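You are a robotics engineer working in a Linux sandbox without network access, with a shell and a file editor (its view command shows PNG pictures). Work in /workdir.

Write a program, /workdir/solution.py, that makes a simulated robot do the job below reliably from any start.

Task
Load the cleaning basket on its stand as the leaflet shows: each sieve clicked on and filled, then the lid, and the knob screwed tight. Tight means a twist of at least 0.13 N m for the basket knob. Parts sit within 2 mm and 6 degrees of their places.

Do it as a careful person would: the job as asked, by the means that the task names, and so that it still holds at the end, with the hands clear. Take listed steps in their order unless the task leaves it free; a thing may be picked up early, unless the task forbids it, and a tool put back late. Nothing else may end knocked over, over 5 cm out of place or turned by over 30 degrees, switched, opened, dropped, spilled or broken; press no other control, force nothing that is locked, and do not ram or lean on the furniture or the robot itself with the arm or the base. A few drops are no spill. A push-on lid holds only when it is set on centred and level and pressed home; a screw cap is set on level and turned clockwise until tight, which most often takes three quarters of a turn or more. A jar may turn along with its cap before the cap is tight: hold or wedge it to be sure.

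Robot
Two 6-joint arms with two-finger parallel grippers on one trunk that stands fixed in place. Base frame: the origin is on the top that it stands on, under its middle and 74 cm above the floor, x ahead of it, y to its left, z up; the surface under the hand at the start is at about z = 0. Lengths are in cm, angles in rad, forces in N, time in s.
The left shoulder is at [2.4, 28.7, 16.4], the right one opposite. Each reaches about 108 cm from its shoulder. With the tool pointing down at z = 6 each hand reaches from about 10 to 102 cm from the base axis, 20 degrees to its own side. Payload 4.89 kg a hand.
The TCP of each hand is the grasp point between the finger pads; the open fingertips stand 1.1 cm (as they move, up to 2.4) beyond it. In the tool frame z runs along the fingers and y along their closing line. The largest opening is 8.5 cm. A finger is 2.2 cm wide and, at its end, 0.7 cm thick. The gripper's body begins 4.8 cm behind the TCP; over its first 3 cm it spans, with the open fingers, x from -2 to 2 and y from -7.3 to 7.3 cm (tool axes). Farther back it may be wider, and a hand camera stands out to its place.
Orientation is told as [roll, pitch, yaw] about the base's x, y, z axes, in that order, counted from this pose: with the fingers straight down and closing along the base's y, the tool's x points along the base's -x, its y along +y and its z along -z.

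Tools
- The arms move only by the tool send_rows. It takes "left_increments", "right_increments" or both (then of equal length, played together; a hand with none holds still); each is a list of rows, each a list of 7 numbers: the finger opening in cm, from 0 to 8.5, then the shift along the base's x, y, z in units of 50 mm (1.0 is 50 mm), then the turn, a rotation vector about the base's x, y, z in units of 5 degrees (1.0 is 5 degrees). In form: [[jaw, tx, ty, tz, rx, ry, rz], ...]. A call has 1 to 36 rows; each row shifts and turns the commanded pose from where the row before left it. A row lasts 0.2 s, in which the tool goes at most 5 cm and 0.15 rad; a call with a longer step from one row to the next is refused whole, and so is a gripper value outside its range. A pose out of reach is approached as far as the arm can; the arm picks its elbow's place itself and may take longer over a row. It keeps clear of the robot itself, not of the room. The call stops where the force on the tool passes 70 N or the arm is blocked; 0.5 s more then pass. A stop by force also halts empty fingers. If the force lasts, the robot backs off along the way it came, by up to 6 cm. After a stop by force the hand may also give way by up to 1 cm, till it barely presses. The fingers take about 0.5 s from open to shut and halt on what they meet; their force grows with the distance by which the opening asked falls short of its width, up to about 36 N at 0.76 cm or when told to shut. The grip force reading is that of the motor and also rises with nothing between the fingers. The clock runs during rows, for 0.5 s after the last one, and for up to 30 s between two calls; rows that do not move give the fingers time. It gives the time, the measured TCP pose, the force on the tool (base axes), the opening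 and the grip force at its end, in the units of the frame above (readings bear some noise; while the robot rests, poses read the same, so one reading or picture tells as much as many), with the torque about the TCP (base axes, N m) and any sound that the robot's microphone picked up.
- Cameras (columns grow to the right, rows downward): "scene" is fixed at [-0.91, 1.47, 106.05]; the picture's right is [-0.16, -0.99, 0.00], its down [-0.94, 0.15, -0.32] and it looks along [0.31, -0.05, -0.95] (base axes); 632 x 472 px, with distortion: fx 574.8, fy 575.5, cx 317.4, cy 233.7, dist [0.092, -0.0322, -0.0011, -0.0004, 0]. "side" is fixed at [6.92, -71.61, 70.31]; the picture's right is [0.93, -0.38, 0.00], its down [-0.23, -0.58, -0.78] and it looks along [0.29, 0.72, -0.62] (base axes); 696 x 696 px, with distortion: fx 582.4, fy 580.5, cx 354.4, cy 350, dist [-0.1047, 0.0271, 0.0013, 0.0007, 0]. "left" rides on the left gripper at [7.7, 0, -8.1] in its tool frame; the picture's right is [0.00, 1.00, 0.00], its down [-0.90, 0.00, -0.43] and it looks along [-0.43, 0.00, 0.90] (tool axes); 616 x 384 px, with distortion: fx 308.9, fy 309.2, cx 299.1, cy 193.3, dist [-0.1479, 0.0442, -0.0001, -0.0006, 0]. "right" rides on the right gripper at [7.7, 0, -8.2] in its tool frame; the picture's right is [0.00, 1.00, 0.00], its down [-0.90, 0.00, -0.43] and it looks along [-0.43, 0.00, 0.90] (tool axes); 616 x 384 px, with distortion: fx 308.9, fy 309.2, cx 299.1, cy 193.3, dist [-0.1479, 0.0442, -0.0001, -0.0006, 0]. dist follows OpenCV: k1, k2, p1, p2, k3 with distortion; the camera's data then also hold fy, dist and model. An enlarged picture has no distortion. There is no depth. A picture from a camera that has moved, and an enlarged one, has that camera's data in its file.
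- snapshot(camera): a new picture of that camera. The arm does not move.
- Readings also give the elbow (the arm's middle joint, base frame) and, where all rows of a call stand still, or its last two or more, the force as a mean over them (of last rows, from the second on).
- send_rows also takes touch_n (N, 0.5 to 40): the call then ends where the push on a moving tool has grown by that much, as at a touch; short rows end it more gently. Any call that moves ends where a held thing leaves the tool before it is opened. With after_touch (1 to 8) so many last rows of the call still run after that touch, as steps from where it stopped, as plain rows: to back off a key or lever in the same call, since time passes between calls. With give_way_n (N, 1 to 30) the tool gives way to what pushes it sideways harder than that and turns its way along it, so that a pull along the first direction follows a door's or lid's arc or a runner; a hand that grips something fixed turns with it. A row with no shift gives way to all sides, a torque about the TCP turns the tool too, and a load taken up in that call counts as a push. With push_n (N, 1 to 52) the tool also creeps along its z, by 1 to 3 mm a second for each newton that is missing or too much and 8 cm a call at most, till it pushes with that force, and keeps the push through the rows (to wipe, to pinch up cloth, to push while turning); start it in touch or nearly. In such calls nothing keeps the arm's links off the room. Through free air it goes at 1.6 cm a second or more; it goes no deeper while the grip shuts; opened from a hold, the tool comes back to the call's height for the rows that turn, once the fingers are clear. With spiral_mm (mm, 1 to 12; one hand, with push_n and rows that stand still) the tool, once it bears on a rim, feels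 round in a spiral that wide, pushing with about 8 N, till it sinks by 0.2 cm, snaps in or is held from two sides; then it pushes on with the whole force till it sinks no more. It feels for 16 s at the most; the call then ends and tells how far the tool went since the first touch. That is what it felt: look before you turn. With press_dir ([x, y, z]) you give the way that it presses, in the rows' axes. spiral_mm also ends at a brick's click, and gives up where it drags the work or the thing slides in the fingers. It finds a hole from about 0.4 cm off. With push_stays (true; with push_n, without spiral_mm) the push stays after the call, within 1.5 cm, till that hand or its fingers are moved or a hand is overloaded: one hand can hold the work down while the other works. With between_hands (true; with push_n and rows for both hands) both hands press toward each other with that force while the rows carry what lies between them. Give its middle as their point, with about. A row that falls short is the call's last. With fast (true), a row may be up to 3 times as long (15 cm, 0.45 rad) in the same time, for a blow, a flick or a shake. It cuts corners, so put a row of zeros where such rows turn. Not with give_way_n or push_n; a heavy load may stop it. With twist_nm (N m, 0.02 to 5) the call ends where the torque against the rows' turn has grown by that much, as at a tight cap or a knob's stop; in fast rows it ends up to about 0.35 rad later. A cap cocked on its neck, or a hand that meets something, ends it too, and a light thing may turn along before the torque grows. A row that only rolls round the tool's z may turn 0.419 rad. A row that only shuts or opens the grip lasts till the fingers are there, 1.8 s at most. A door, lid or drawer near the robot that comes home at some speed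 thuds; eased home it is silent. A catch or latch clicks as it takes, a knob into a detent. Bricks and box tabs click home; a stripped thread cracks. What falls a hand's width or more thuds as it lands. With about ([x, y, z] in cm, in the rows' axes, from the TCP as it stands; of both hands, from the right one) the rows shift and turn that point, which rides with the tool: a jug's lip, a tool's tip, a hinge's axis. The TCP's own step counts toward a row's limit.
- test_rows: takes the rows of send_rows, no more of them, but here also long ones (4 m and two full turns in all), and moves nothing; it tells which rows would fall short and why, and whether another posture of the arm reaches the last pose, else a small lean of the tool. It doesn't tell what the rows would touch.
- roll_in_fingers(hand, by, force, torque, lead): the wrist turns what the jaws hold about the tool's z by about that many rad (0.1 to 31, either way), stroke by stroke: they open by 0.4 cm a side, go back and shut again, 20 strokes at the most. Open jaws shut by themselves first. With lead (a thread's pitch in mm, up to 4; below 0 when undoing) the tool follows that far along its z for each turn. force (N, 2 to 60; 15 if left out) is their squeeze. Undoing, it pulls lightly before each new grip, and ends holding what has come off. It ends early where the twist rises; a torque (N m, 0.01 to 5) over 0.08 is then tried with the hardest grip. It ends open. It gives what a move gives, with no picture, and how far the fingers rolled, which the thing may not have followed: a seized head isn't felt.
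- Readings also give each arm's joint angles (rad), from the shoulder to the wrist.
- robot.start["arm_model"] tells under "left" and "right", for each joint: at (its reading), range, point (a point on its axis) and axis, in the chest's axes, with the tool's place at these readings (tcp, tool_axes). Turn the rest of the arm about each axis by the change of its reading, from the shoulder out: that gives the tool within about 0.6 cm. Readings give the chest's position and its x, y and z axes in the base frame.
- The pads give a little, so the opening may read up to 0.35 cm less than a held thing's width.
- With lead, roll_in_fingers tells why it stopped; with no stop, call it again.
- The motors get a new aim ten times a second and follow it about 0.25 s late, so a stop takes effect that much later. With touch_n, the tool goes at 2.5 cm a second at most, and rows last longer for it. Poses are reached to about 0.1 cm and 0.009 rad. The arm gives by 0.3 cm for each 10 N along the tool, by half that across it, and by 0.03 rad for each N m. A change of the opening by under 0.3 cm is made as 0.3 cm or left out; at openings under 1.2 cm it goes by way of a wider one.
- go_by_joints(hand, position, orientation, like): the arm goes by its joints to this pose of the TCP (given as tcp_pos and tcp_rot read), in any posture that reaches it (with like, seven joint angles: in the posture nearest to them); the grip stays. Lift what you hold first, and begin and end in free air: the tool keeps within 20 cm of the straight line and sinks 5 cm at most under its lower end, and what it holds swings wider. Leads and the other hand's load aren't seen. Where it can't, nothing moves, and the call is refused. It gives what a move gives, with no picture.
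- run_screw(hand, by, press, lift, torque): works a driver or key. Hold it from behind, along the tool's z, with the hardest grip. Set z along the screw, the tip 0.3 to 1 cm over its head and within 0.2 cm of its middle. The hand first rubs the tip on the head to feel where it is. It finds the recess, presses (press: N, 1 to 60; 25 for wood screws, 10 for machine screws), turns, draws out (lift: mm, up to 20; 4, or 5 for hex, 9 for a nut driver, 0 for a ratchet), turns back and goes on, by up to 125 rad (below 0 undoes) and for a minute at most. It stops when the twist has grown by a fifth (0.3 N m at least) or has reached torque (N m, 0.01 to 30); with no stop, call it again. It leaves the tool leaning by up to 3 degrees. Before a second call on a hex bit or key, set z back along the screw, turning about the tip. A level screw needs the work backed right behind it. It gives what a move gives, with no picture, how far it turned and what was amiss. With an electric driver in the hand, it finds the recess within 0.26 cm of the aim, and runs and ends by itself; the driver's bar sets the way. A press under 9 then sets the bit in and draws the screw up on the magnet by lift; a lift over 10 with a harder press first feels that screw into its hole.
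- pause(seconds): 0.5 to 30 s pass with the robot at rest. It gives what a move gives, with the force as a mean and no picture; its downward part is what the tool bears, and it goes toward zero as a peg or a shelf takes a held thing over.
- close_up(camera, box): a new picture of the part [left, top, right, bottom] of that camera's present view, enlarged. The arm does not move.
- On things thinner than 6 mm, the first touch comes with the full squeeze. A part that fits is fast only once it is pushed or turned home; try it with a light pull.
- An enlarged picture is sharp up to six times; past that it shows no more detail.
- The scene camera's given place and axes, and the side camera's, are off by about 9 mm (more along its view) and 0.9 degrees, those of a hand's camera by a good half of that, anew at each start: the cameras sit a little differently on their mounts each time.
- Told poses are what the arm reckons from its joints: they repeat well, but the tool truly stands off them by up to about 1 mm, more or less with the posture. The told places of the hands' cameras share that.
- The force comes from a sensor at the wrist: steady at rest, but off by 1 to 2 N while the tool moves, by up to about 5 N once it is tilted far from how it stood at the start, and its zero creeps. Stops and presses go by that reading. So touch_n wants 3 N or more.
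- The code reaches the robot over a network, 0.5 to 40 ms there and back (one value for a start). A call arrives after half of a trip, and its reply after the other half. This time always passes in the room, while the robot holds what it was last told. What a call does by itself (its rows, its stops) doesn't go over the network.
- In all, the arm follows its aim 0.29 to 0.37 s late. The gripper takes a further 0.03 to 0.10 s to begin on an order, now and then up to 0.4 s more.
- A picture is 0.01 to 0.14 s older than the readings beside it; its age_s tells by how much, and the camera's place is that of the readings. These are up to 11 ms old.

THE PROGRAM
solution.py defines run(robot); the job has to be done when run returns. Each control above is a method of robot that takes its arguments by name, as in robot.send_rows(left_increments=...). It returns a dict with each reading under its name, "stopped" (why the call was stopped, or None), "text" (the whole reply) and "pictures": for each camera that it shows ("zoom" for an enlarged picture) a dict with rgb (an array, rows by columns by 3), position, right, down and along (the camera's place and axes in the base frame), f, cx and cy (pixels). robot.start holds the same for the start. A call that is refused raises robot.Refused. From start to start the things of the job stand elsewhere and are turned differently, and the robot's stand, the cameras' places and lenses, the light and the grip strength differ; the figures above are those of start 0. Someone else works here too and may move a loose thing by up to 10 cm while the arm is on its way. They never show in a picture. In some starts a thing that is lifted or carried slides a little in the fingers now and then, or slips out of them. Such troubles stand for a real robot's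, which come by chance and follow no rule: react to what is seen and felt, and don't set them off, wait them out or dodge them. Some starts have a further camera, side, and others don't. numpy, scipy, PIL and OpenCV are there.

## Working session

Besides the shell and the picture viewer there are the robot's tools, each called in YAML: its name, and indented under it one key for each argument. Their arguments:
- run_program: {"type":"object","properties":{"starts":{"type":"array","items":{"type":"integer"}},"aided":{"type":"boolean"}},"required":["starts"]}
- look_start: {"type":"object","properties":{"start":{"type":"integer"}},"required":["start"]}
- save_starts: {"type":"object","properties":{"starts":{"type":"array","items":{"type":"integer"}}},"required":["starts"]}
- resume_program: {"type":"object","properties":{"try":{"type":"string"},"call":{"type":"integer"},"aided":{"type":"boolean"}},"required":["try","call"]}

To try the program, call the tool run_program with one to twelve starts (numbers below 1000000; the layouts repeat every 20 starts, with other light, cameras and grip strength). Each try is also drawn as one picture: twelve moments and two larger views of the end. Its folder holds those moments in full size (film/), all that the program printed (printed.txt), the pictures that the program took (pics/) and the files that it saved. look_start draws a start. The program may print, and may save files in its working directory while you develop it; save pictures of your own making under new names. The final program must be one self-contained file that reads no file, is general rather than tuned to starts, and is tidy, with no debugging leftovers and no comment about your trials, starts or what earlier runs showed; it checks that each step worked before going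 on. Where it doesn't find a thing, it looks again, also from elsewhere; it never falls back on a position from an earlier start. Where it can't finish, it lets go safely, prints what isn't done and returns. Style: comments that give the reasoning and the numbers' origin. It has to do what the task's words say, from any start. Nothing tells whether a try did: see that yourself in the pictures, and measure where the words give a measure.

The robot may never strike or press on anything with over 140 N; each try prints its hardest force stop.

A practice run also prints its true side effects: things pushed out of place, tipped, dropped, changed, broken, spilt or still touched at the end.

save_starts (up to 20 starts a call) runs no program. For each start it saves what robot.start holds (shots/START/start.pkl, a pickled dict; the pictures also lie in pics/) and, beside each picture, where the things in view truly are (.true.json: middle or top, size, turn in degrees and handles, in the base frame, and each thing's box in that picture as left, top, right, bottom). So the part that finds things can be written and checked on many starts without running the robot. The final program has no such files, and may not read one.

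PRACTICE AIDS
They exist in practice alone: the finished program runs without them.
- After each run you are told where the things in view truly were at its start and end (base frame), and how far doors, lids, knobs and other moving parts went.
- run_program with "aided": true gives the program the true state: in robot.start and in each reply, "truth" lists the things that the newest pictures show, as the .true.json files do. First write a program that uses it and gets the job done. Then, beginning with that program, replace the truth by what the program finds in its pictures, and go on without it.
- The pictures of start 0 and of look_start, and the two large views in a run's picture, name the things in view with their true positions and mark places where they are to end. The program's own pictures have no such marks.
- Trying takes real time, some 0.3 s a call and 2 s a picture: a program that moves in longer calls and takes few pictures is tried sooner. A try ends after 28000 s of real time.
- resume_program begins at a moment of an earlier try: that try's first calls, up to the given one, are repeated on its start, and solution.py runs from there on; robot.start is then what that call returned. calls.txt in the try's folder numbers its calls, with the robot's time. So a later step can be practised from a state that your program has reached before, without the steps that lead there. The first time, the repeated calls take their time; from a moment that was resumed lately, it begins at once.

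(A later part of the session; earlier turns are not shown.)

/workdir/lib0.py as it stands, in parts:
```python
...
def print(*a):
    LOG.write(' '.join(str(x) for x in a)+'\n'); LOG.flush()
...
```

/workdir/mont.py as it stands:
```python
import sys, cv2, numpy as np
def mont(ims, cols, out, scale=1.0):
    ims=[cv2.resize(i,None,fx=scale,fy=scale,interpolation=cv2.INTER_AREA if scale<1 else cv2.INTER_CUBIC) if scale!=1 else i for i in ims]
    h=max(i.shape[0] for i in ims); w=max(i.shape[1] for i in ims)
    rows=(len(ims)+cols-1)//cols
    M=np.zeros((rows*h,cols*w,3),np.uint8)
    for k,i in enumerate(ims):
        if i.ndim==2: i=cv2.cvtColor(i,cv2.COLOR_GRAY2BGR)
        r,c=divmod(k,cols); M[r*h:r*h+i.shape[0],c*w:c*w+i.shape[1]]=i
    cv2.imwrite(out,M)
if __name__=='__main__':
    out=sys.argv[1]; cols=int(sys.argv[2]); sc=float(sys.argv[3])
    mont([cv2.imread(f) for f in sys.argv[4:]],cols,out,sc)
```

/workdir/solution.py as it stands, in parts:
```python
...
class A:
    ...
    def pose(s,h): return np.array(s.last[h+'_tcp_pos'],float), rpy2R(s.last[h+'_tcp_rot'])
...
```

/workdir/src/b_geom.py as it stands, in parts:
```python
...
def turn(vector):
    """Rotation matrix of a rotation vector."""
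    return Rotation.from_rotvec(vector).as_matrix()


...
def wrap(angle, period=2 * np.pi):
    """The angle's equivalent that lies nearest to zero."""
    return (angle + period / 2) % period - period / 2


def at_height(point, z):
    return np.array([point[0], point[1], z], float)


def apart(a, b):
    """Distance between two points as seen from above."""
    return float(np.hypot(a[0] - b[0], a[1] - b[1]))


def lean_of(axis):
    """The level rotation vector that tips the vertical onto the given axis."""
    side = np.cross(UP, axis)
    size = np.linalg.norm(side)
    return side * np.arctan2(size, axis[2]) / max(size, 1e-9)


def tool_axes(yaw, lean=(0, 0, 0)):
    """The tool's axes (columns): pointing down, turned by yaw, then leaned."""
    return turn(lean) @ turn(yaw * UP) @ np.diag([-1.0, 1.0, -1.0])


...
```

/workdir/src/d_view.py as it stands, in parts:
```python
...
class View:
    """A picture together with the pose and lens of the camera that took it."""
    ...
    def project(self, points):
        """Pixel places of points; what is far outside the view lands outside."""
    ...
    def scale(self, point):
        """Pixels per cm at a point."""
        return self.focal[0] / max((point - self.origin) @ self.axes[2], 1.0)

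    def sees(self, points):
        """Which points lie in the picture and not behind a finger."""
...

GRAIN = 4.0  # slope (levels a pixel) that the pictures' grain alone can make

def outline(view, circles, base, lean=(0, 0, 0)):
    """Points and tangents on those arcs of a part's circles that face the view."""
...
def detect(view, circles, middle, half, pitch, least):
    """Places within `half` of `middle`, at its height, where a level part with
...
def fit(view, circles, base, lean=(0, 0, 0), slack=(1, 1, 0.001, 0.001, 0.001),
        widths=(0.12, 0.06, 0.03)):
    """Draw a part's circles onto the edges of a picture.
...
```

```bash
cd /workdir/src && cat > e_hand.py <<'EOF'


# ---------------------------------------------------------------------- arms

class Setback(Exception):
    """A step went wrong in a way that a fresh attempt may put right."""


class Rig:
    """The robot and its latest readings."""

    def __init__(self, robot):
        self.robot = robot
        self.readings = dict(robot.start)

    def call(self, name, **arguments):
        reply = getattr(self.robot, name)(**arguments)
        self.readings.update(reply)
        return reply

    def picture(self, camera, lens, place, half):
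        """A new picture, enlarged to `half` about a place if that gains anything.
        `lens` is a View that tells where the place lies in the plain picture."""
        if place is not None:
            reach = half * lens.scale(place) * np.array([1.0, 1.0])
            middle = lens.project(place)
            low = np.clip(middle - reach, 0, lens.size - 8)
            high = np.clip(middle + reach, low + 8, lens.size)
            if np.max((high - low) / lens.size) < 0.9:
                box = [int(value) for value in (*low, *high)]
                return self.call('close_up', camera=camera, box=box)['pictures']['zoom']
        return self.call('snapshot', camera=camera)['pictures'][camera]


def told_pose(picture):
    """A camera's place and axes as told with its picture."""
    u, _, vt = np.linalg.svd(np.array([picture['right'], picture['down'], picture['along']], float))
    return np.array(picture['position'], float), u @ vt


class Hand:
    """One arm with its gripper and its camera."""

    STEP, TWIST = 4.5, 0.14  # per row; the robot allows 5 cm and 0.15 rad

    def __init__(self, rig, side):
        self.rig, self.side = rig, side
        self.sign = 1 if side == 'left' else -1
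        self.jaw = 8.5
        self.plain = rig.robot.start['pictures'][side]
        origin, axes = told_pose(self.plain)
        self.eye = (origin - self.pos) @ self.axes  # the camera in the tool frame
        self.eye_axes = axes @ self.axes

    def read(self, name):
        return np.array(self.rig.readings[f'{self.side}_{name}'], float)

    @property
    def pos(self):
        return self.read('tcp_pos')

    @property
    def axes(self):
        return Rotation.from_euler('xyz', self.read('tcp_rot')).as_matrix() @ tool_axes(0)

    @property
    def lean(self):
        return lean_of(-self.axes[:, 2])

    @property
    def yaw(self):
        back = turn(-self.lean) @ self.axes[:, 0]
        middle = self.easy_yaw(self.pos)
        return middle + wrap(np.arctan2(-back[1], -back[0]) - middle)

    @property
    def width(self):
        return float(self.read('grip_width'))

    def easy_yaw(self, place):
        """The yaw at which the wrist is mid-range: the bearing from the shoulder."""
        return float(np.arctan2(place[1] - 28.7 * self.sign, max(place[0] - 2.4, 3.0)))

    def row(self, shift=(0, 0, 0), twist=(0, 0, 0)):
        return [float(self.jaw), *(float(value) / 5 for value in shift),
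                *(float(np.degrees(value)) / 5 for value in twist)]

    def rows(self, places, yaw=None, lean=(0, 0, 0), step=STEP):
        """Rows from the measured pose through the places.  The tool turns on
        the longest level leg, or on the last one if there is none."""
        legs = np.diff([self.pos, *places], axis=0)
        level = np.hypot(legs[:, 0], legs[:, 1])
        turning = level.argmax() if level.max() > 1 else len(legs) - 1
        start = np.r_[self.yaw, self.lean]
        change = np.r_[start[0] if yaw is None else yaw, lean] - start
        rows = []
        for index, leg in enumerate(legs):
            swing = change * (index == turning)
            count = int(max(1, np.ceil(np.linalg.norm(leg) / step),
                            np.ceil(np.linalg.norm(swing) / self.TWIST)))
            poses = [tool_axes(p[0], p[1:]) for p in np.linspace(start, start + swing, count + 1)]
            rows += [self.row(leg / count, Rotation.from_matrix(b @ a.T).as_rotvec())
                     for a, b in zip(poses, poses[1:])]
        return rows

    def send(self, rows, **options):
        for first in range(0, len(rows), 36):
            reply = self.rig.call('send_rows', **{f'{self.side}_increments': rows[first:first + 36]},
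                                  **options)
            if reply['stopped']:
                break
        return reply

    def go(self, *places, yaw=None, lean=(0, 0, 0), step=STEP, within=1.0):
        """Move through free air, and come to rest so that a picture is sharp."""
        reply = self.send(self.rows(places, yaw, lean, step) + [self.row()])
        if reply['stopped'] or np.linalg.norm(self.pos - places[-1]) > within:
            raise Setback(f"the {self.side} hand did not arrive ({reply['stopped'] or 'out of reach'})")

    def view(self, picture):
        return View(picture, self.pos + self.axes @ self.eye, self.eye_axes @ self.axes.T,
                    (self.pos, self.axes, self.width))

    def look(self, place=None, half=None):
        """A view from this hand's camera, enlarged about a place if one is given."""
        return self.view(self.rig.picture(self.side, self.view(self.plain), place, half))

    def calibrate(self, guess):
        """Find how the camera really sits on the hand, and return the stand's place.

        The stand is fixed, so it must come out at one place from every pose.
        Turning the hand brings out the camera's offset, and changing the height
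        and the side its tilt."""
        sights = []
        for offset, yaw in (((0, 0, 20), 0), ((3, 7, 14), 0), ((0, 0, 9), 1.2),
                            ((0, 0, 9), 0), ((0, 0, 9), -1.2), ((3, -7, 14), 0)):
            self.go(guess + offset, yaw=yaw)
            view = self.look(guess + UP, 6.0 if sights else 9.0)
            found = detect(view, STAND, guess, 2.0 if sights else 5.0, 0.1, 0.25)
            if found:
                base, _, match = fit(view, STAND, found[0][1], slack=(1, 1, 1, 0.02, 0.02),
                                     widths=(0.2, 0.1, 0.05, 0.03))
                if match > 0.4:
                    sights.append((self.pos, self.axes, view.axes @ (base - view.origin)))
                    guess = at_height(base, 0) if len(sights) == 1 else guess
        if len(sights) < 5:
            raise Setback(f'the {self.side} camera did not make out the stand')

        def misses(x):
            axes = turn(x[3:6]) @ self.eye_axes
            off = [tcp + tool @ (self.eye + x[:3] + local @ axes) - at_height(x[6:], 0)
                   for tcp, tool, local in sights]
            # The mounts are said to be off by about 0.5 cm and 0.01 rad.
            return np.r_[np.concatenate(off) / 0.03, x[:3] / 0.5, x[3:6] / 0.01]

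        x = least_squares(misses, np.r_[np.zeros(6), guess[:2]], loss='soft_l1').x
        self.eye, self.eye_axes = self.eye + x[:3], turn(x[3:6]) @ self.eye_axes
        trace('calibrated', self.side, x, misses(x)[:-6].reshape(-1, 3).T * 0.03)
        return at_height(x[6:], 0)
EOF
cd /workdir && cat > dev.py <<'EOF'


# ---- development hooks (not part of the final program)
import pickle, time, sys
_LOG=open('log.txt','w'); _N=[0]; _RIG=[None]
np.set_printoptions(precision=3,suppress=True,linewidth=200)
def trace(*a):
    t=_RIG[0].readings.get('t') if _RIG[0] else 0
    _LOG.write(f'{t:6.1f} '+' '.join(f'{x:.3f}' if isinstance(x,float) else str(x) for x in a)+'\n'); _LOG.flush()
_call=Rig.call
def _c(self,name,**k):
    _RIG[0]=self; r=_call(self,name,**k)
    if name=='send_rows':
        for s in('left','right'):
            if s+'_increments' in k:
                extra=[l[:170] for l in r['text'].split('\n') if l and not l.startswith(('left_','right_','chest','t:','left joints','right joints'))]
                trace('   .',s[0],len(k[s+'_increments']),{a:b for a,b in k.items() if 'incr' not in a} or '',r[s+'_tcp_pos'],r[s+'_tcp_rot'],'F',r[s+'_contact_force'],'Tz',r[s+'_wrist_torque'][2],'w',r[s+'_grip_width'],r[s+'_grip_force'],extra or '')
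    return r
Rig.call=_c
_vinit=View.__init__
def _v(self,picture,origin,axes,tool=None):
    _vinit(self,picture,origin,axes,tool); self.n=None
    if _RIG[0] is not None and any(picture is p for p in _RIG[0].readings.get('pictures',{}).values()) and picture is not getattr(_v,'last',None) and not any(picture is p for p in _RIG[0].robot.start['pictures'].values()):
        _v.last=picture; _N[0]+=1; self.n=_N[0]; f=sys._getframe(1); names=[]
        while f and len(names)<5: names.append(f.f_code.co_name); f=f.f_back
        names=[n for n in names if n not in('view','look','<listcomp>','<genexpr>')][:1]
        d={k:v for k,v in picture.items() if k!='rgb'}; d['jpg']=cv2.imencode('.jpg',picture['rgb'][...,::-1],[1,96,cv2.IMWRITE_JPEG_SAMPLING_FACTOR,cv2.IMWRITE_JPEG_SAMPLING_FACTOR_444])[1]
        pickle.dump(dict(pic=d,origin=origin,axes=axes,tool=tool,truth=_RIG[0].readings.get('truth'),tag=names[0],note=getattr(trace,'note',''),t=_RIG[0].readings.get('t')),open(f'v{_N[0]:03d}.pkl','wb'))
        trace('   view',_N[0],names[0])
View.__init__=_v
EOF
cat > collect.py <<'EOF'
def run(robot):
    rig=Rig(robot); L,R=Hand(rig,'left'),Hand(rig,'right'); _RIG[0]=rig; T={}; t0=time.time()
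    def learn():
        for t in rig.readings.get('truth') or []:
            if 'centre' in t: T[t['name'],round(t['centre'][0]/3),round(t['centre'][1]/3)]=t
    learn(); S=[]
    for x in(38,20):
        for h in(L,R):
            h.go(np.array([x,20.*h.sign,36]),yaw=0); trace.note='survey'; v=h.look(); learn()
            S+=detect(v,STAND,np.array([30.,0,0]),25,0.18,0.2)[:1]
            trace(h.side,rig.readings[h.side+'_joint angles'])
            if h is R:
                for y in(-32,-14): trace.note='tile'; h.look(np.array([x+2.,y,1]),13); learn()
    trace(S); s=max(S,key=lambda a:a[0])[1]
    trace('keys',list(rig.robot.snapshot(camera='scene')))
    trace(robot.start['arm_model']['right'])
    def things(n): return [t for k,t in T.items() if n in k[0]]
    R.go(np.array([30,-38,28.]))
    for h,names in((L,('red','yellow','blue','gauze')),(R,('steel','bezel','copper','knob'))):
        trace.note='cal'; trace('stand',h.calibrate(s)); trace(h.side,rig.readings[h.side+'_joint angles'])
        for n in names:
            for t in things(n)[:1 if h is L else 2]:
                P=np.array([*t['centre'][:2],0.]); trace.note=n; h.jaw=3 if h is L else 5
                try: h.go(P+UP*(9 if h is L else 8),yaw=wrap(np.radians(t['yaw']+90),np.pi) if n=='steel' else 0)
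                except Setback as e: trace(e); continue
                h.look(P+1.5*UP,7 if h is L else 3); learn()
        h.go(h.pos+8*UP,np.array([30,38*h.sign,28.]),yaw=0)
    try: R.send([R.row((3,0,0),(0,0,0.4))]*3); trace('roll+shift ok')
    except robot.Refused as e: trace('refused',e)
    trace('real',time.time()-t0)
EOF
cat src/[a-e]_*.py dev.py collect.py > solution.py
```

```text
(no output)
```

run_program:
  starts: [0,1,2,3,8,9,15,16]
  aided: true

```text
start 0: the program ran to its end; ended at 65 s after 63 calls; force stops 0; side effects: none; picture: runs/014_start0/film.png
truly, at the start (base frame, cm): empty steel case middle [22.8, -15.6, 2.0], turned -130.0 degrees; empty steel case middle [20.7, -21.5, 2.0], turned -105.0 degrees; empty steel case middle [18.6, -27.3, 2.0], turned -80.0 degrees; gold bezel middle [28.1, -17.5, 1.8], turned -130.0 degrees; gold bezel middle [26.0, -23.4, 1.8], turned -105.0 degrees; gold bezel middle [23.9, -29.2, 1.8], turned -80.0 degrees; copper case cover middle [33.3, -19.4, 1.8], turned -130.0 degrees; copper case cover middle [31.3, -25.2, 1.8], turned -105.0 degrees; copper case cover middle [29.2, -31.1, 1.8], turned -80.0 degrees; gauze lid middle [43.0, -1.5, 0.6], turned -111.0 degrees; red rimmed sieve middle [25.9, 15.9, 1.6], turned 77.0 degrees; yellow rimmed sieve middle [32.9, 33.2, 1.6], turned 126.0 degrees; blue rimmed sieve middle [41.7, 15.3, 2.2], turned -97.0 degrees; basket knob middle [49.4, -22.4, 0.9], turned 55.0 degrees; winding key middle [38.9, -41.2, 2.3], turned -90.0 degrees; ratchet wheel middle [38.9, -47.8, 1.2], turned -90.0 degrees
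truly, at the end (base frame, cm): empty steel case middle [22.8, -15.6, 2.0], turned -130.0 degrees; empty steel case middle [20.7, -21.5, 2.0], turned -105.0 degrees; empty steel case middle [18.6, -27.3, 2.0], turned -80.0 degrees; gold bezel middle [28.1, -17.5, 1.8], turned -130.0 degrees; gold bezel middle [26.0, -23.4, 1.8], turned -105.0 degrees; gold bezel middle [23.9, -29.2, 1.8], turned -80.0 degrees; copper case cover middle [33.3, -19.4, 1.8], turned -130.0 degrees; copper case cover middle [31.3, -25.2, 1.8], turned -105.0 degrees; copper case cover middle [29.2, -31.1, 1.8], turned -80.0 degrees; gauze lid middle [43.0, -1.5, 0.6], turned -111.0 degrees; red rimmed sieve middle [25.9, 15.9, 1.6], turned 77.0 degrees; yellow rimmed sieve middle [32.9, 33.2, 1.6], turned 126.0 degrees; blue rimmed sieve middle [41.7, 15.3, 2.2], turned -97.0 degrees; basket knob middle [49.4, -22.4, 0.9], turned 55.0 degrees; pallet anchor middle [32.5, -40.8, 2.7], turned -90.0 degrees; large clock wheel middle [26.1, -41.2, 2.7], turned -90.0 degrees

start 1: the program ran to its end; ended at 64 s after 63 calls; force stops 0; side effects: none; picture: runs/014_start1/film.png
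truly, at the start (base frame, cm): empty steel case middle [26.1, -15.8, 2.0], turned -128.0 degrees; empty steel case middle [24.2, -21.6, 2.0], turned -103.0 degrees; empty steel case middle [22.3, -27.5, 2.0], turned -78.0 degrees; gold bezel middle [31.4, -17.5, 1.8], turned -128.0 degrees; gold bezel middle [29.5, -23.4, 1.8], turned -103.0 degrees; gold bezel middle [27.6, -29.3, 1.8], turned -78.0 degrees; copper case cover middle [36.8, -19.2, 1.8], turned -128.0 degrees; copper case cover middle [34.9, -25.1, 1.8], turned -103.0 degrees; copper case cover middle [32.9, -31.0, 1.8], turned -78.0 degrees; gauze lid middle [43.5, 1.9, 0.6], turned -88.0 degrees; red rimmed sieve middle [16.2, 0.9, 1.6], turned 82.0 degrees; yellow rimmed sieve middle [35.0, 34.5, 1.6], turned 92.0 degrees; blue rimmed sieve middle [40.1, 18.0, 2.2], turned 95.0 degrees; basket knob middle [45.4, -30.5, 0.9], turned -159.0 degrees; basket leaflet middle [63.0, -2.4, 13.3], turned -88.0 degrees; winding key middle [38.9, -41.2, 2.3], turned -90.0 degrees
truly, at the end (base frame, cm): empty steel case middle [26.1, -15.8, 2.0], turned -128.0 degrees; empty steel case middle [24.2, -21.6, 2.0], turned -103.0 degrees; empty steel case middle [22.3, -27.5, 2.0], turned -78.0 degrees; gold bezel middle [31.4, -17.5, 1.8], turned -128.0 degrees; gold bezel middle [29.5, -23.4, 1.8], turned -103.0 degrees; gold bezel middle [27.6, -29.3, 1.8], turned -78.0 degrees; copper case cover middle [36.8, -19.2, 1.8], turned -128.0 degrees; copper case cover middle [34.9, -25.1, 1.8], turned -103.0 degrees; copper case cover middle [32.9, -31.0, 1.8], turned -78.0 degrees; gauze lid middle [43.5, 1.9, 0.6], turned -88.0 degrees; red rimmed sieve middle [16.2, 0.9, 1.6], turned 82.0 degrees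; yellow rimmed sieve middle [35.0, 34.5, 1.6], turned 92.0 degrees; blue rimmed sieve middle [40.1, 18.0, 2.2], turned 95.0 degrees; basket knob middle [45.4, -30.5, 0.9], turned -159.0 degrees; pallet anchor middle [32.5, -40.8, 2.7], turned -90.0 degrees; large clock wheel middle [26.1, -41.2, 2.7], turned -90.0 degrees

start 2: the program ran to its end; ended at 64 s after 63 calls; force stops 0; side effects: none; picture: runs/014_start2/film.png
truly, at the start (base frame, cm): empty steel case middle [30.3, -15.2, 2.0], turned -102.0 degrees; empty steel case middle [31.2, -21.3, 2.0], turned -77.0 degrees; empty steel case middle [32.0, -27.5, 2.0], turned -52.0 degrees; gold bezel middle [35.9, -14.4, 1.8], turned -102.0 degrees; gold bezel middle [36.7, -20.6, 1.8], turned -77.0 degrees; gold bezel middle [37.6, -26.7, 1.8], turned -52.0 degrees; copper case cover middle [41.4, -13.7, 1.8], turned -102.0 degrees; copper case cover middle [42.3, -19.8, 1.8], turned -77.0 degrees; copper case cover middle [43.1, -25.9, 1.8], turned -52.0 degrees; gauze lid middle [40.4, -0.6, 0.6], turned 34.0 degrees; red rimmed sieve middle [21.3, 13.7, 1.6], turned -109.0 degrees; yellow rimmed sieve middle [36.5, 31.4, 1.6], turned 59.0 degrees; blue rimmed sieve middle [41.9, 15.8, 2.2], turned -91.0 degrees; basket knob middle [21.6, -4.2, 0.9], turned -96.0 degrees; basket leaflet middle [62.5, -4.3, 13.3], turned -87.0 degrees; winding key middle [38.9, -41.2, 2.3], turned -90.0 degrees
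truly, at the end (base frame, cm): empty steel case middle [30.3, -15.2, 2.0], turned -102.0 degrees; empty steel case middle [31.2, -21.3, 2.0], turned -77.0 degrees; empty steel case middle [32.0, -27.5, 2.0], turned -52.0 degrees; gold bezel middle [35.9, -14.4, 1.8], turned -102.0 degrees; gold bezel middle [36.7, -20.6, 1.8], turned -77.0 degrees; gold bezel middle [37.6, -26.7, 1.8], turned -52.0 degrees; copper case cover middle [41.4, -13.7, 1.8], turned -102.0 degrees; copper case cover middle [42.3, -19.8, 1.8], turned -77.0 degrees; copper case cover middle [43.1, -25.9, 1.8], turned -52.0 degrees; gauze lid middle [40.4, -0.6, 0.6], turned 34.0 degrees; red rimmed sieve middle [21.3, 13.7, 1.6], turned -109.0 degrees; yellow rimmed sieve middle [36.5, 31.4, 1.6], turned 59.0 degrees; blue rimmed sieve middle [41.9, 15.8, 2.2], turned -91.0 degrees; basket knob middle [21.6, -4.2, 0.9], turned -96.0 degrees; pallet anchor middle [32.5, -40.7, 2.7], turned -90.0 degrees; large clock wheel middle [26.1, -41.2, 2.7], turned -90.0 degrees

start 3: the program ran to its end; ended at 65 s after 63 calls; force stops 0; side effects: none; picture: runs/014_start3/film.png
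truly, at the start (base frame, cm): empty steel case middle [21.7, -19.8, 2.0], turned -101.0 degrees; empty steel case middle [22.6, -25.9, 2.0], turned -76.0 degrees; empty steel case middle [23.5, -32.0, 2.0], turned -51.0 degrees; gold bezel middle [27.2, -18.9, 1.8], turned -101.0 degrees; gold bezel middle [28.2, -25.1, 1.8], turned -76.0 degrees; gold bezel middle [29.1, -31.2, 1.8], turned -51.0 degrees; copper case cover middle [32.8, -18.1, 1.8], turned -101.0 degrees; copper case cover middle [33.7, -24.2, 1.8], turned -76.0 degrees; copper case cover middle [34.6, -30.4, 1.8], turned -51.0 degrees; gauze lid middle [37.5, -4.4, 0.6], turned -90.0 degrees; red rimmed sieve middle [21.8, 7.5, 1.6], turned -95.0 degrees; yellow rimmed sieve middle [9.1, 22.7, 1.6], turned 178.0 degrees; blue rimmed sieve middle [38.7, 10.4, 2.2], turned -171.0 degrees; basket knob middle [17.0, -3.2, 0.9], turned -150.0 degrees; basket leaflet middle [58.5, -2.1, 13.3], turned -90.0 degrees; winding key middle [33.9, -46.2, 2.3], turned -90.0 degrees
truly, at the end (base frame, cm): empty steel case middle [21.7, -19.8, 2.0], turned -101.0 degrees; empty steel case middle [22.6, -25.9, 2.0], turned -76.0 degrees; empty steel case middle [23.5, -32.0, 2.0], turned -51.0 degrees; gold bezel middle [27.2, -18.9, 1.8], turned -101.0 degrees; gold bezel middle [28.2, -25.1, 1.8], turned -76.0 degrees; gold bezel middle [29.1, -31.2, 1.8], turned -51.0 degrees; copper case cover middle [32.8, -18.1, 1.8], turned -101.0 degrees; copper case cover middle [33.7, -24.2, 1.8], turned -76.0 degrees; copper case cover middle [34.6, -30.4, 1.8], turned -51.0 degrees; gauze lid middle [37.5, -4.4, 0.6], turned -90.0 degrees; red rimmed sieve middle [21.8, 7.5, 1.6], turned -95.0 degrees;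 yellow rimmed sieve middle [9.1, 22.7, 1.6], turned 178.0 degrees; blue rimmed sieve middle [38.7, 10.4, 2.2], turned -171.0 degrees; basket knob middle [17.0, -3.2, 0.9], turned -150.0 degrees; pallet anchor middle [27.5, -45.7, 2.7], turned -90.0 degrees; winding key middle [33.9, -46.2, 2.3], turned -90.0 degrees

start 8: the program ran to its end; ended at 65 s after 62 calls; force stops 0; side effects: none; picture: runs/014_start8/film.png
truly, at the start (base frame, cm): empty steel case middle [25.7, -26.6, 2.0], turned -117.0 degrees; empty steel case middle [25.0, -32.8, 2.0], turned -92.0 degrees; empty steel case middle [24.2, -38.9, 2.0], turned -67.0 degrees; gold bezel middle [31.3, -27.3, 1.8], turned -117.0 degrees; gold bezel middle [30.5, -33.5, 1.8], turned -92.0 degrees; gold bezel middle [29.8, -39.6, 1.8], turned -67.0 degrees; copper case cover middle [36.8, -28.0, 1.8], turned -117.0 degrees; copper case cover middle [36.1, -34.1, 1.8], turned -92.0 degrees; copper case cover middle [35.3, -40.3, 1.8], turned -67.0 degrees; gauze lid middle [44.3, -7.7, 0.6], turned -93.0 degrees; red rimmed sieve middle [15.6, -1.9, 1.6], turned -168.0 degrees; yellow rimmed sieve middle [43.1, 24.1, 1.6], turned 176.0 degrees; blue rimmed sieve middle [41.6, 8.0, 2.2], turned -82.0 degrees; basket knob middle [47.2, -29.3, 0.9], turned 168.0 degrees; basket leaflet middle [62.9, -9.0, 13.3], turned -88.0 degrees; winding key middle [38.9, -51.2, 2.3], turned -90.0 degrees
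truly, at the end (base frame, cm): empty steel case middle [25.7, -26.6, 2.0], turned -117.0 degrees; empty steel case middle [25.0, -32.8, 2.0], turned -92.0 degrees; empty steel case middle [24.2, -38.9, 2.0], turned -67.0 degrees; gold bezel middle [31.3, -27.3, 1.8], turned -117.0 degrees; gold bezel middle [30.5, -33.5, 1.8], turned -92.0 degrees; gold bezel middle [29.8, -39.6, 1.8], turned -67.0 degrees; copper case cover middle [36.8, -28.0, 1.8], turned -117.0 degrees; copper case cover middle [36.1, -34.1, 1.8], turned -92.0 degrees; copper case cover middle [35.3, -40.3, 1.8], turned -67.0 degrees; gauze lid middle [44.3, -7.7, 0.6], turned -93.0 degrees; red rimmed sieve middle [15.6, -1.9, 1.6], turned -168.0 degrees; yellow rimmed sieve middle [43.1, 24.1, 1.6], turned 176.0 degrees; blue rimmed sieve middle [41.6, 8.0, 2.2], turned -82.0 degrees; basket knob middle [47.2, -29.3, 0.9], turned 168.0 degrees; case parts board middle [30.5, -33.5, 0.9], turned -97.0 degrees; pallet anchor middle [32.5, -50.8, 2.7], turned -90.0 degrees

start 9: the program ran to its end; ended at 69 s after 62 calls; force stops 0; side effects: none; picture: runs/014_start9/film.png
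truly, at the start (base frame, cm): empty steel case middle [25.6, -30.0, 2.0], turned -79.0 degrees; empty steel case middle [28.9, -35.3, 2.0], turned -54.0 degrees; empty steel case middle [32.1, -40.6, 2.0], turned -29.0 degrees; gold bezel middle [30.4, -27.1, 1.8], turned -79.0 degrees; gold bezel middle [33.6, -32.4, 1.8], turned -54.0 degrees; gold bezel middle [36.9, -37.7, 1.8], turned -29.0 degrees; copper case cover middle [35.2, -24.2, 1.8], turned -79.0 degrees; copper case cover middle [38.4, -29.5, 1.8], turned -54.0 degrees; copper case cover middle [41.7, -34.7, 1.8], turned -29.0 degrees; gauze lid middle [37.7, -9.4, 0.6], turned -133.0 degrees; red rimmed sieve middle [18.9, 7.8, 1.6], turned -115.0 degrees; yellow rimmed sieve middle [17.7, 26.4, 1.6], turned 159.0 degrees; blue rimmed sieve middle [39.0, 9.7, 2.2], turned -88.0 degrees; basket knob middle [20.6, -5.3, 0.9], turned 12.0 degrees; basket leaflet middle [57.0, -13.2, 13.3], turned -90.0 degrees; winding key middle [33.9, -51.2, 2.3], turned -90.0 degrees
truly, at the end (base frame, cm): empty steel case middle [25.6, -30.0, 2.0], turned -79.0 degrees; empty steel case middle [28.9, -35.3, 2.0], turned -54.0 degrees; empty steel case middle [32.1, -40.6, 2.0], turned -29.0 degrees; gold bezel middle [30.4, -27.1, 1.8], turned -79.0 degrees; gold bezel middle [33.6, -32.4, 1.8], turned -54.0 degrees; gold bezel middle [36.9, -37.7, 1.8], turned -29.0 degrees; copper case cover middle [35.2, -24.2, 1.8], turned -79.0 degrees; copper case cover middle [38.4, -29.5, 1.8], turned -54.0 degrees; copper case cover middle [41.7, -34.7, 1.8], turned -29.0 degrees; gauze lid middle [37.7, -9.4, 0.6], turned -133.0 degrees; red rimmed sieve middle [18.9, 7.8, 1.6], turned -115.0 degrees; yellow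 rimmed sieve middle [17.7, 26.4, 1.6], turned 159.0 degrees; blue rimmed sieve middle [39.0, 9.7, 2.2], turned -88.0 degrees; basket knob middle [20.6, -5.3, 0.9], turned 12.0 degrees; case parts board middle [33.6, -32.4, 0.9], turned -59.0 degrees; pallet anchor middle [27.5, -50.7, 2.7], turned -90.0 degrees

start 15: the program ran to its end; ended at 67 s after 60 calls; force stops 0; side effects: none; picture: runs/014_start15/film.png
truly, at the start (base frame, cm): empty steel case middle [15.8, -24.1, 2.0], turned -92.0 degrees; empty steel case middle [17.7, -30.0, 2.0], turned -67.0 degrees; empty steel case middle [19.7, -35.8, 2.0], turned -42.0 degrees; gold bezel middle [21.1, -22.3, 1.8], turned -92.0 degrees; gold bezel middle [23.0, -28.2, 1.8], turned -67.0 degrees; gold bezel middle [25.0, -34.1, 1.8], turned -42.0 degrees; copper case cover middle [26.4, -20.5, 1.8], turned -92.0 degrees; copper case cover middle [28.3, -26.4, 1.8], turned -67.0 degrees; copper case cover middle [30.3, -32.3, 1.8], turned -42.0 degrees; gauze lid middle [43.6, -8.9, 0.6], turned 59.0 degrees; red rimmed sieve middle [16.2, -2.6, 1.6], turned 174.0 degrees; yellow rimmed sieve middle [26.9, 24.2, 1.6], turned -174.0 degrees; blue rimmed sieve middle [40.3, 9.1, 2.2], turned -105.0 degrees; basket knob middle [26.7, -1.4, 0.9], turned -66.0 degrees; basket leaflet middle [63.3, -8.2, 13.3], turned -91.0 degrees; winding key middle [38.9, -51.2, 2.3], turned -90.0 degrees
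truly, at the end (base frame, cm): empty steel case middle [15.8, -24.1, 2.0], turned -92.0 degrees; empty steel case middle [17.7, -30.0, 2.0], turned -67.0 degrees; empty steel case middle [19.7, -35.8, 2.0], turned -42.0 degrees; gold bezel middle [21.1, -22.3, 1.8], turned -92.0 degrees; gold bezel middle [23.0, -28.2, 1.8], turned -67.0 degrees; gold bezel middle [25.0, -34.1, 1.8], turned -42.0 degrees; copper case cover middle [26.4, -20.5, 1.8], turned -92.0 degrees; copper case cover middle [28.3, -26.4, 1.8], turned -67.0 degrees; copper case cover middle [30.3, -32.3, 1.8], turned -42.0 degrees; gauze lid middle [43.6, -8.9, 0.6], turned 59.0 degrees; red rimmed sieve middle [16.2, -2.6, 1.6], turned 174.0 degrees; yellow rimmed sieve middle [26.9, 24.2, 1.6], turned -174.0 degrees; blue rimmed sieve middle [40.3, 9.1, 2.2], turned -105.0 degrees; basket knob middle [26.7, -1.4, 0.9], turned -66.0 degrees; pallet anchor middle [32.5, -50.8, 2.7], turned -90.0 degrees; large clock wheel middle [26.1, -51.2, 2.7], turned -90.0 degrees

start 16: the program crashed; ended at 26 s after 26 calls; force stops 0; side effects: none; picture: runs/014_start16/film.png
truly, at the start (base frame, cm): empty steel case middle [23.6, -19.2, 2.0], turned -108.0 degrees; empty steel case middle [23.9, -25.4, 2.0], turned -83.0 degrees; empty steel case middle [24.2, -31.6, 2.0], turned -58.0 degrees; gold bezel middle [29.2, -18.9, 1.8], turned -108.0 degrees; gold bezel middle [29.5, -25.1, 1.8], turned -83.0 degrees; gold bezel middle [29.8, -31.3, 1.8], turned -58.0 degrees; copper case cover middle [34.8, -18.7, 1.8], turned -108.0 degrees; copper case cover middle [35.1, -24.9, 1.8], turned -83.0 degrees; copper case cover middle [35.4, -31.1, 1.8], turned -58.0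 degrees; gauze lid middle [37.9, -5.4, 0.6], turned -94.0 degrees; red rimmed sieve middle [19.1, 9.7, 1.6], turned -111.0 degrees; yellow rimmed sieve middle [18.3, 28.4, 1.6], turned -16.0 degrees; blue rimmed sieve middle [39.0, 11.3, 2.2], turned -25.0 degrees; basket knob middle [12.3, -15.3, 0.9], turned 15.0 degrees; basket leaflet middle [57.9, -6.3, 13.3], turned -89.0 degrees; movement leaflet middle [57.6, -75.0, 13.3], turned -90.0 degrees
truly, at the end (base frame, cm): empty steel case middle [23.6, -19.2, 2.0], turned -108.0 degrees; empty steel case middle [23.9, -25.4, 2.0], turned -83.0 degrees; empty steel case middle [24.2, -31.6, 2.0], turned -58.0 degrees; gold bezel middle [29.2, -18.9, 1.8], turned -108.0 degrees; gold bezel middle [29.5, -25.1, 1.8], turned -83.0 degrees; gold bezel middle [29.8, -31.3, 1.8], turned -58.0 degrees; copper case cover middle [34.8, -18.7, 1.8], turned -108.0 degrees; copper case cover middle [35.1, -24.9, 1.8], turned -83.0 degrees; copper case cover middle [35.4, -31.1, 1.8], turned -58.0 degrees; gauze lid middle [37.9, -5.4, 0.6], turned -94.0 degrees; red rimmed sieve middle [19.1, 9.7, 1.6], turned -111.0 degrees; yellow rimmed sieve middle [18.3, 28.4, 1.6], turned -16.0 degrees; blue rimmed sieve middle [39.0, 11.3, 2.2], turned -25.0 degrees; basket knob middle [12.3, -15.3, 0.9], turned 15.0 degrees; case parts board middle [29.5, -25.1, 0.9], turned -88.0 degrees; pallet anchor middle [27.5, -45.8, 2.7], turned -90.0 degrees
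Traceback (most recent call last):
  File "solution.py", line 465, in run
    trace.note='cal'; trace('stand',h.calibrate(s)); trace(h.side,rig.readings[h.side+'_joint angles'])
                                    ~~~~~~~~~~~^^^
  File "solution.py", line 403, in calibrate
    raise Setback(f'the {self.side} camera did not make out the stand')
<run_path>.Setback: the left camera did not make out the stand
```

```bash
cd /workdir; ls runs; grep -v -E "^ *[0-9.]+    (\.|view)" runs/014_start0/log.txt | cut -c1-900; grep -h real runs/*/log.txt
```

```text
002_start4
003_start4
004_start4
005_start4
006_start4
007_start4
008_start4
009_start4
010_start4
011_start4
012_start4
013_start4
014_start0
014_start1
014_start15
014_start16
014_start2
014_start3
014_start8
014_start9
   1.7 left [0.248, -0.302, 0.0, 1.792, 1.491, 1.569, 0.248]
   4.1 right [0.25, -0.304, 0.0, 1.792, 1.489, 1.571, 0.25]
   6.2 left [0.468, -0.648, 0.0, 1.963, 1.319, 1.573, 0.468]
   8.1 right [0.463, -0.646, 0.0, 1.963, 1.318, 1.571, 0.464]
   8.1 [(0.7375050796912135, array([29.82, -0.54,  0.  ])), (0.7639423207791198, array([30.  ,  0.72,  0.  ])), (0.7962522427793038, array([30.  , -0.54,  0.  ])), (0.777213730518388, array([30.36,  0.72,  0.  ]))]
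   8.1 keys ['stopped', 'text', 'taken', 'truth', 'pictures']
   8.1 {'at': [-0.21345, -0.12025, 0.0, 1.87815, 1.75999, 1.57324, -0.21328], 'range': [[-2.96706, 2.96706], [-1.65806, 1.95477], [0.0, 0.0], [0.03491, 2.86234], [-1.15192, 4.76475], [-2.96706, 2.96706], [-3.05433, 3.05433]], 'point': [[6.0, -42.0, 0.0], [8.92, -28.51, 0.0], [8.92, -28.51, 0.0], [1.17, -40.24, 42.2], [38.81, -48.39, 34.9], [41.5, -35.98, 34.9], [51.28, -38.13, 24.92]], 'axis': [[0.0, 0.0, 1.0], [0.2118, 0.9773, 0.0], [0.0, 0.0, 0.0], [0.2118, 0.9773, 0.0], [-0.2118, -0.9773, 0.0], [-0.9773, 0.2118, -0.002], [0.0014, -0.0027, -1.0]], 'slides': [False, False, False, False, False, False, False], 'tcp': [51.31, -38.16, 10.72], 'tool_axes': [[-1.0, 0.0001, -0.0014], [0.0001, 1.0, -0.0027], [0.0014, -0.0027, -1.0]]}
  25.1 calibrated left [-0.129 -0.208 -0.119  0.006 -0.011 -0.001 30.478 -0.006] [[ 0.295  0.299  0.089  0.228  0.09   0.261]
 [ 0.101  0.043  0.232 -0.001 -0.219  0.018]
 [ 0.205  0.078  0.149  0.164  0.189  0.229]]
  25.1 stand [30.478 -0.006  0.   ]
  25.1 left [0.827, 0.25, 0.0, 1.84, 2.089, 1.573, 0.831]
  51.4 calibrated right [ 0.031  0.239  0.391  0.013  0.009  0.007 30.508 -0.006] [[ 0.357  0.104  0.011  0.202  0.136  0.008]
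 [-0.052 -0.303  0.196  0.075 -0.149  0.215]
 [-0.349 -0.242 -0.23  -0.273 -0.316 -0.391]]
  51.4 stand [30.508 -0.006  0.   ]
  51.4 right [0.604, -0.024, 0.0, 2.15, 2.124, 1.573, 0.611]
  64.8 refused row 1 steps farther than a row can; nothing moved
  64.8 real 123.758
  64.8 real 123.758
  63.8 real 121.980
  66.8 real 119.784
  64.1 real 128.070
  65.4 real 117.148
  64.8 real 116.192
  69.3 real 126.832
```

```bash
cd /workdir && python3 - <<'EOF'
import re
s=open('src/e_hand.py').read()
a="        self.eye, self.eye_axes = self.eye + x[:3], turn(x[3:6]) @ self.eye_axes\n"
b="        trace('calibrated', self.side, x, misses(x)[:-6].reshape(-1, 3).T * 0.03)\n"
s=s.replace(a+b,"        trace('calibrated', self.side, x, np.abs(misses(x)[:-6].reshape(-1, 3)).max(0) * 0.03)\n"+a); open('src/e_hand.py','w').write(s)
EOF
cat > off.py <<'EOF'
import glob,pickle,time,sys,os
for f in sorted(glob.glob('/workdir/src/[a-y]_*.py')): exec(open(f).read())
from mont import mont
np.set_printoptions(precision=3,suppress=True,linewidth=200)
def trace(*a): print(*a)
def load(f):
    d=pickle.load(open(f,'rb')); p=dict(d['pic']); p['rgb']=cv2.imdecode(p['jpg'],1)[...,::-1].copy()
    v=View(p,d['origin'],d['axes'],d['tool']); v.d=d; v.f=f; v.note=d['note']; v.tag=d['tag']; v.truth=d['truth']; return v
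def views(pat,note=None,tag=None):
    for f in sorted(glob.glob(f'/workdir/runs/{pat}/v*.pkl')):
        d=pickle.load(open(f,'rb'))
        if (note is None or d['note'] in note) and (tag is None or d['tag'] in tag): yield load(f)
def bgr(v,txt=None):
    im=v.rgb[...,::-1].copy(); cv2.putText(im,txt or v.f.split('runs/')[1][:-4]+' '+v.tag,(3,14),0,.5,(255,255,255),1); return im
def drawn(v,circles,base,lean=(0,0,0),im=None,col=(255,0,255)):
    im=bgr(v) if im is None else im; P=outline(v,circles,base,lean)[0]@turn(lean).T+base
    for u,s in zip(v.project(P),v.sees(P)):
        if s: cv2.circle(im,(int(round(u[0])),int(round(u[1]))),1,col,-1)
    return im
EOF
grep -v "    \." runs/014_start16/log.txt | cut -c1-300 | grep -v "'at'"; python3 -c "
from off import *
mont([bgr(v) for v in views('014_start16')],4,'v/a.png',0.6)"
```

```text
   2.1    view 1 run
   2.1 left [0.248, -0.305, 0.0, 1.792, 1.489, 1.569, 0.246]
   5.0    view 2 run
   5.0 right [0.251, -0.304, 0.0, 1.792, 1.489, 1.571, 0.251]
   5.0    view 3 run
   5.0    view 4 run
   7.0    view 5 run
   7.0 left [0.464, -0.648, 0.0, 1.963, 1.318, 1.571, 0.463]
   8.8    view 6 run
   8.8 right [0.464, -0.646, 0.0, 1.963, 1.319, 1.571, 0.466]
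   8.8    view 7 run
   8.8    view 8 run
   8.8 [(0.6314220231052527, array([25.14, -6.84,  0.  ])), (0.5722843261121413, array([25.32, -5.94,  0.  ])), (0.7600021427330639, array([26.04, -6.66,  0.  ])), (0.7627319466331979, array([24.96, -6.12,  0.  ]))]
   8.8 keys ['stopped', 'text', 'taken', 'truth', 'pictures']
  13.3    view 9 calibrate
  14.9    view 10 calibrate
  17.6    view 11 calibrate
  20.4    view 12 calibrate
  23.1    view 13 calibrate
  25.9    view 14 calibrate
```

View /workdir/v/a.png

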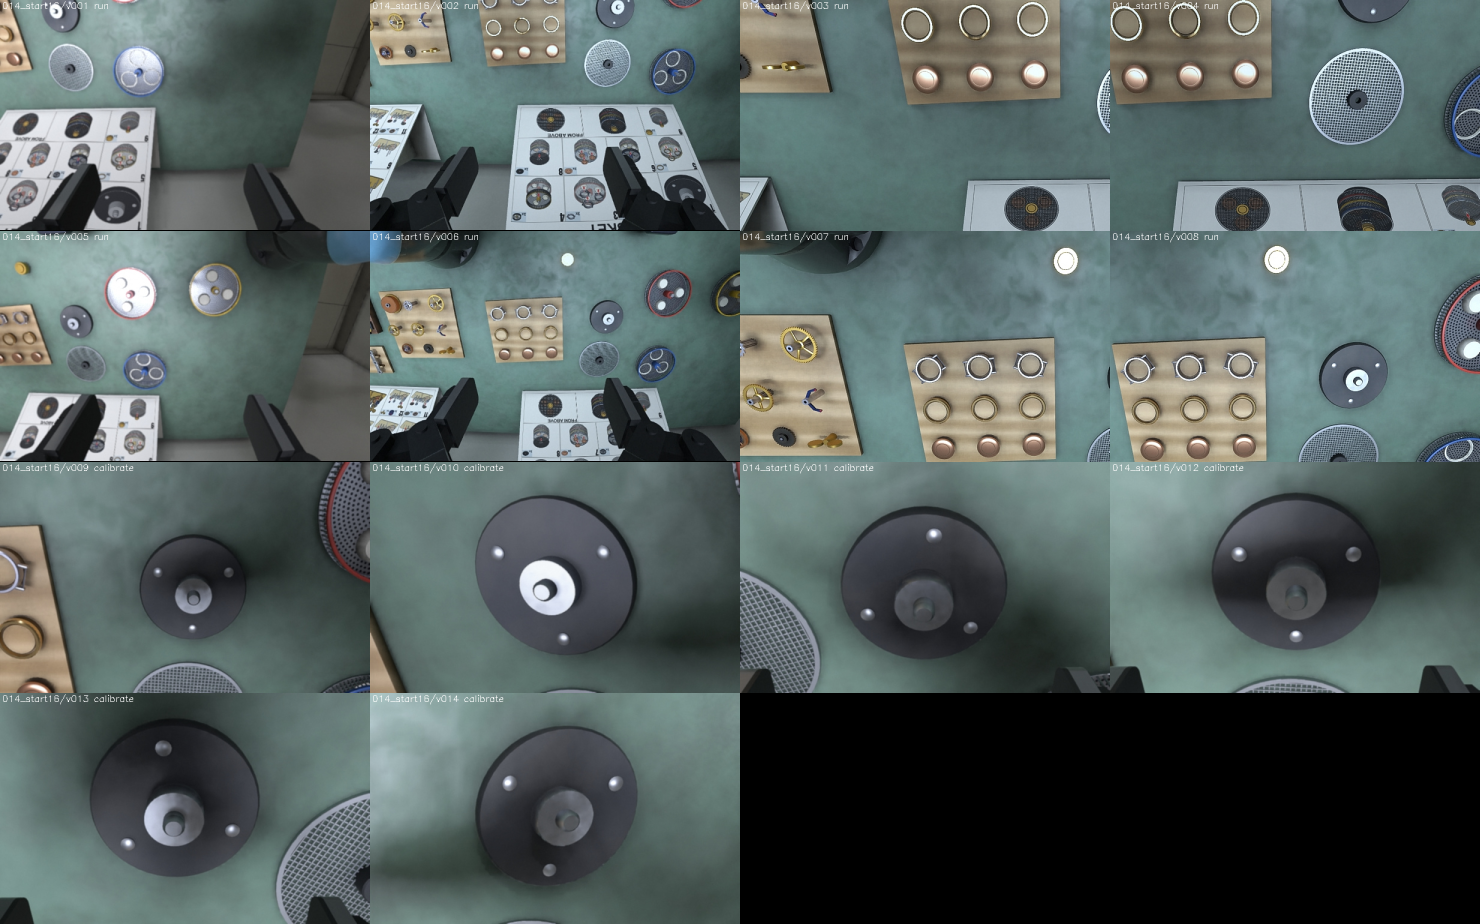

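```bash
cd /workdir && cat > t2.py <<'EOF'
from off import *
import builtins
for run in sorted(glob.glob('runs/014_*')):
    S=None; o=[]
    for v in views(run[5:],tag=['calibrate']):
        if S is None: S=detect(v,STAND,at_height(v.tool[0],0),5,.1,.1)[0][1]
        sc,p=detect(v,STAND,S,2.5,.1,.05)[0]
        b,l,m=fit(v,STAND,p,slack=(1,1,1,.02,.02),widths=(.2,.1,.05,.03))
        g=np.linalg.norm(v.img[:,2:]-v.img[:,:-2],axis=-1)/2
        o.append(f'{sc:.2f}/{m:.2f}/{np.median(g):.1f}')
    print(run,' '.join(o))
EOF
python3 t2.py
```

```text
runs/014_start0 0.83/0.94/0.9 0.88/0.96/0.7 0.80/0.86/0.8 0.82/0.84/0.8 0.84/0.88/0.9 0.82/0.84/0.8 0.76/0.83/0.7 0.75/0.71/0.6 0.51/0.53/0.7 0.53/0.56/0.6 0.56/0.56/0.7 0.75/0.76/0.6
runs/014_start1 0.81/0.93/0.7 0.82/0.97/0.6 0.63/0.83/0.8 0.64/0.85/0.7 0.68/0.93/0.8 0.69/0.79/0.7 0.81/0.91/0.8 0.83/0.84/0.8 0.77/0.78/0.9 0.74/0.82/0.8 0.77/0.77/0.9 0.85/0.92/0.7
runs/014_start15 0.76/0.89/1.1 0.85/0.92/0.9 0.75/0.81/1.1 0.78/0.83/1.0 0.80/0.80/1.1 0.75/0.76/1.0 0.86/0.95/1.1 0.78/0.82/1.0 0.81/0.83/1.1 0.79/0.87/1.0 0.81/0.88/1.0 0.86/0.95/1.0
runs/014_start16 0.59/0.72/0.6 0.61/0.72/0.4 0.42/0.32/0.5 0.38/0.29/0.4 0.36/0.55/0.6 0.45/0.53/0.5
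runs/014_start2 0.79/0.87/1.2 0.78/0.93/0.9 0.68/0.83/1.1 0.65/0.83/1.1 0.68/0.89/1.1 0.69/0.79/1.0 0.73/0.85/1.0 0.78/0.83/0.8 0.70/0.80/0.9 0.65/0.69/0.8 0.70/0.84/0.9 0.79/0.90/0.7
runs/014_start3 0.77/0.86/1.1 0.84/0.92/0.9 0.77/0.79/1.1 0.77/0.82/1.0 0.80/0.86/1.0 0.70/0.70/1.0 0.82/0.92/0.8 0.76/0.83/0.5 0.76/0.83/0.6 0.77/0.83/0.6 0.77/0.85/0.6 0.85/0.94/0.5
runs/014_start8 0.72/0.70/0.7 0.81/0.77/0.5 0.65/0.55/0.6 0.68/0.57/0.6 0.69/0.68/0.7 0.67/0.54/0.6 0.74/0.80/1.0 0.70/0.59/1.0 0.68/0.56/1.0 0.67/0.58/1.0 0.71/0.58/1.0 0.78/0.74/0.9
runs/014_start9 0.78/0.88/1.1 0.86/0.94/0.9 0.74/0.78/1.1 0.78/0.83/1.1 0.80/0.87/1.1 0.72/0.76/1.0 0.75/0.78/1.0 0.75/0.77/1.0 0.68/0.79/1.1 0.70/0.86/1.0 0.73/0.82/1.1 0.81/0.91/0.9
```

```bash
cd /workdir && sed -i 's/^GRAIN = 4.0/GRAIN = 1.8/' src/d_view.py && cat > t3.py <<'EOF'
from off import *
M={'red':(SIEVE,0),'yellow':(SIEVE,0),'blue':(SIEVE,0),'gauze':(LID,0),'steel':(CASE,1.6),'bezel':(BEZEL,1.6),'copper':(COVER,1.6),'knob':(KNOB,0)}
ims=[]
for n,(m,z) in M.items():
    E=[]
    for v in views('014_*',note=[n]):
        t=[t for t in v.truth if n in t['name']]
        if not t: continue
        t=min(t,key=lambda t:apart(t['centre'],v.tool[0])); P=at_height(t['centre'],z)
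        d=detect(v,m,at_height(v.tool[0],z),2.5,.1 if m[0][0]>3 else .05,.05)
        b,l,mt=fit(v,m,d[0][1]); b2,l2,mt2=fit(v,m,d[0][1],slack=(1,1,1,.2,.2))
        E.append([d[0][0],mt,*(b-P)[:2],*(b2-P),*l2[:2]]); 
        if len(E)<=4: ims.append(drawn(v,m,b))
    E=np.array(E); print(n,len(E),'\n  mean',E.mean(0),'\n  sd  ',E.std(0),'\n  min',E[:,:2].min(0))
mont(ims[:16],4,'v/a.png',.75); mont(ims[16:],4,'v/b.png',.75)
EOF
python3 t3.py
```

```text
red 7 
  mean [ 0.62   0.723 -0.071 -0.007 -0.079 -0.01   0.005  0.001  0.005] 
  sd   [0.024 0.071 0.084 0.027 0.092 0.028 0.028 0.009 0.014] 
  min [0.59  0.604]
yellow 6 
  mean [ 0.627  0.739 -0.047  0.007 -0.054 -0.001  0.003 -0.002 -0.002] 
  sd   [0.036 0.08  0.062 0.07  0.073 0.066 0.078 0.006 0.011] 
  min [0.598 0.593]
blue 7 
  mean [ 0.59   0.686 -0.032 -0.001 -0.056 -0.012  0.034 -0.001  0.004] 
  sd   [0.02  0.063 0.053 0.039 0.062 0.043 0.074 0.004 0.013] 
  min [0.561 0.561]
gauze 7 
  mean [ 0.622  0.681 -0.031 -0.006 -0.017 -0.015 -0.024  0.005  0.003] 
  sd   [0.043 0.113 0.066 0.047 0.081 0.045 0.068 0.005 0.012] 
  min [0.561 0.415]
steel 11 
  mean [ 0.818  0.768 -0.066  0.014 -0.073  0.022  0.007  0.002  0.004] 
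  sd   [0.022 0.049 0.045 0.08  0.068 0.082 0.075 0.013 0.013] 
  min [0.783 0.698]
bezel 13 
  mean [ 0.894  0.839 -0.115  0.016 -0.137  0.013  0.025 -0.003  0.017] 
  sd   [0.028 0.117 0.081 0.05  0.085 0.048 0.062 0.006 0.036] 
  min [0.834 0.584]
copper 14 
  mean [ 0.791  0.755 -0.034  0.005 -0.021  0.002 -0.045 -0.001  0.007] 
  sd   [0.031 0.048 0.041 0.058 0.097 0.058 0.149 0.008 0.016] 
  min [0.728 0.678]
knob 7 
  mean [ 0.659  0.61  -0.145  0.009 -0.093 -0.001 -0.127 -0.006  0.013] 
  sd   [0.051 0.055 0.042 0.047 0.093 0.05  0.102 0.005 0.009] 
  min [0.602 0.548]
```

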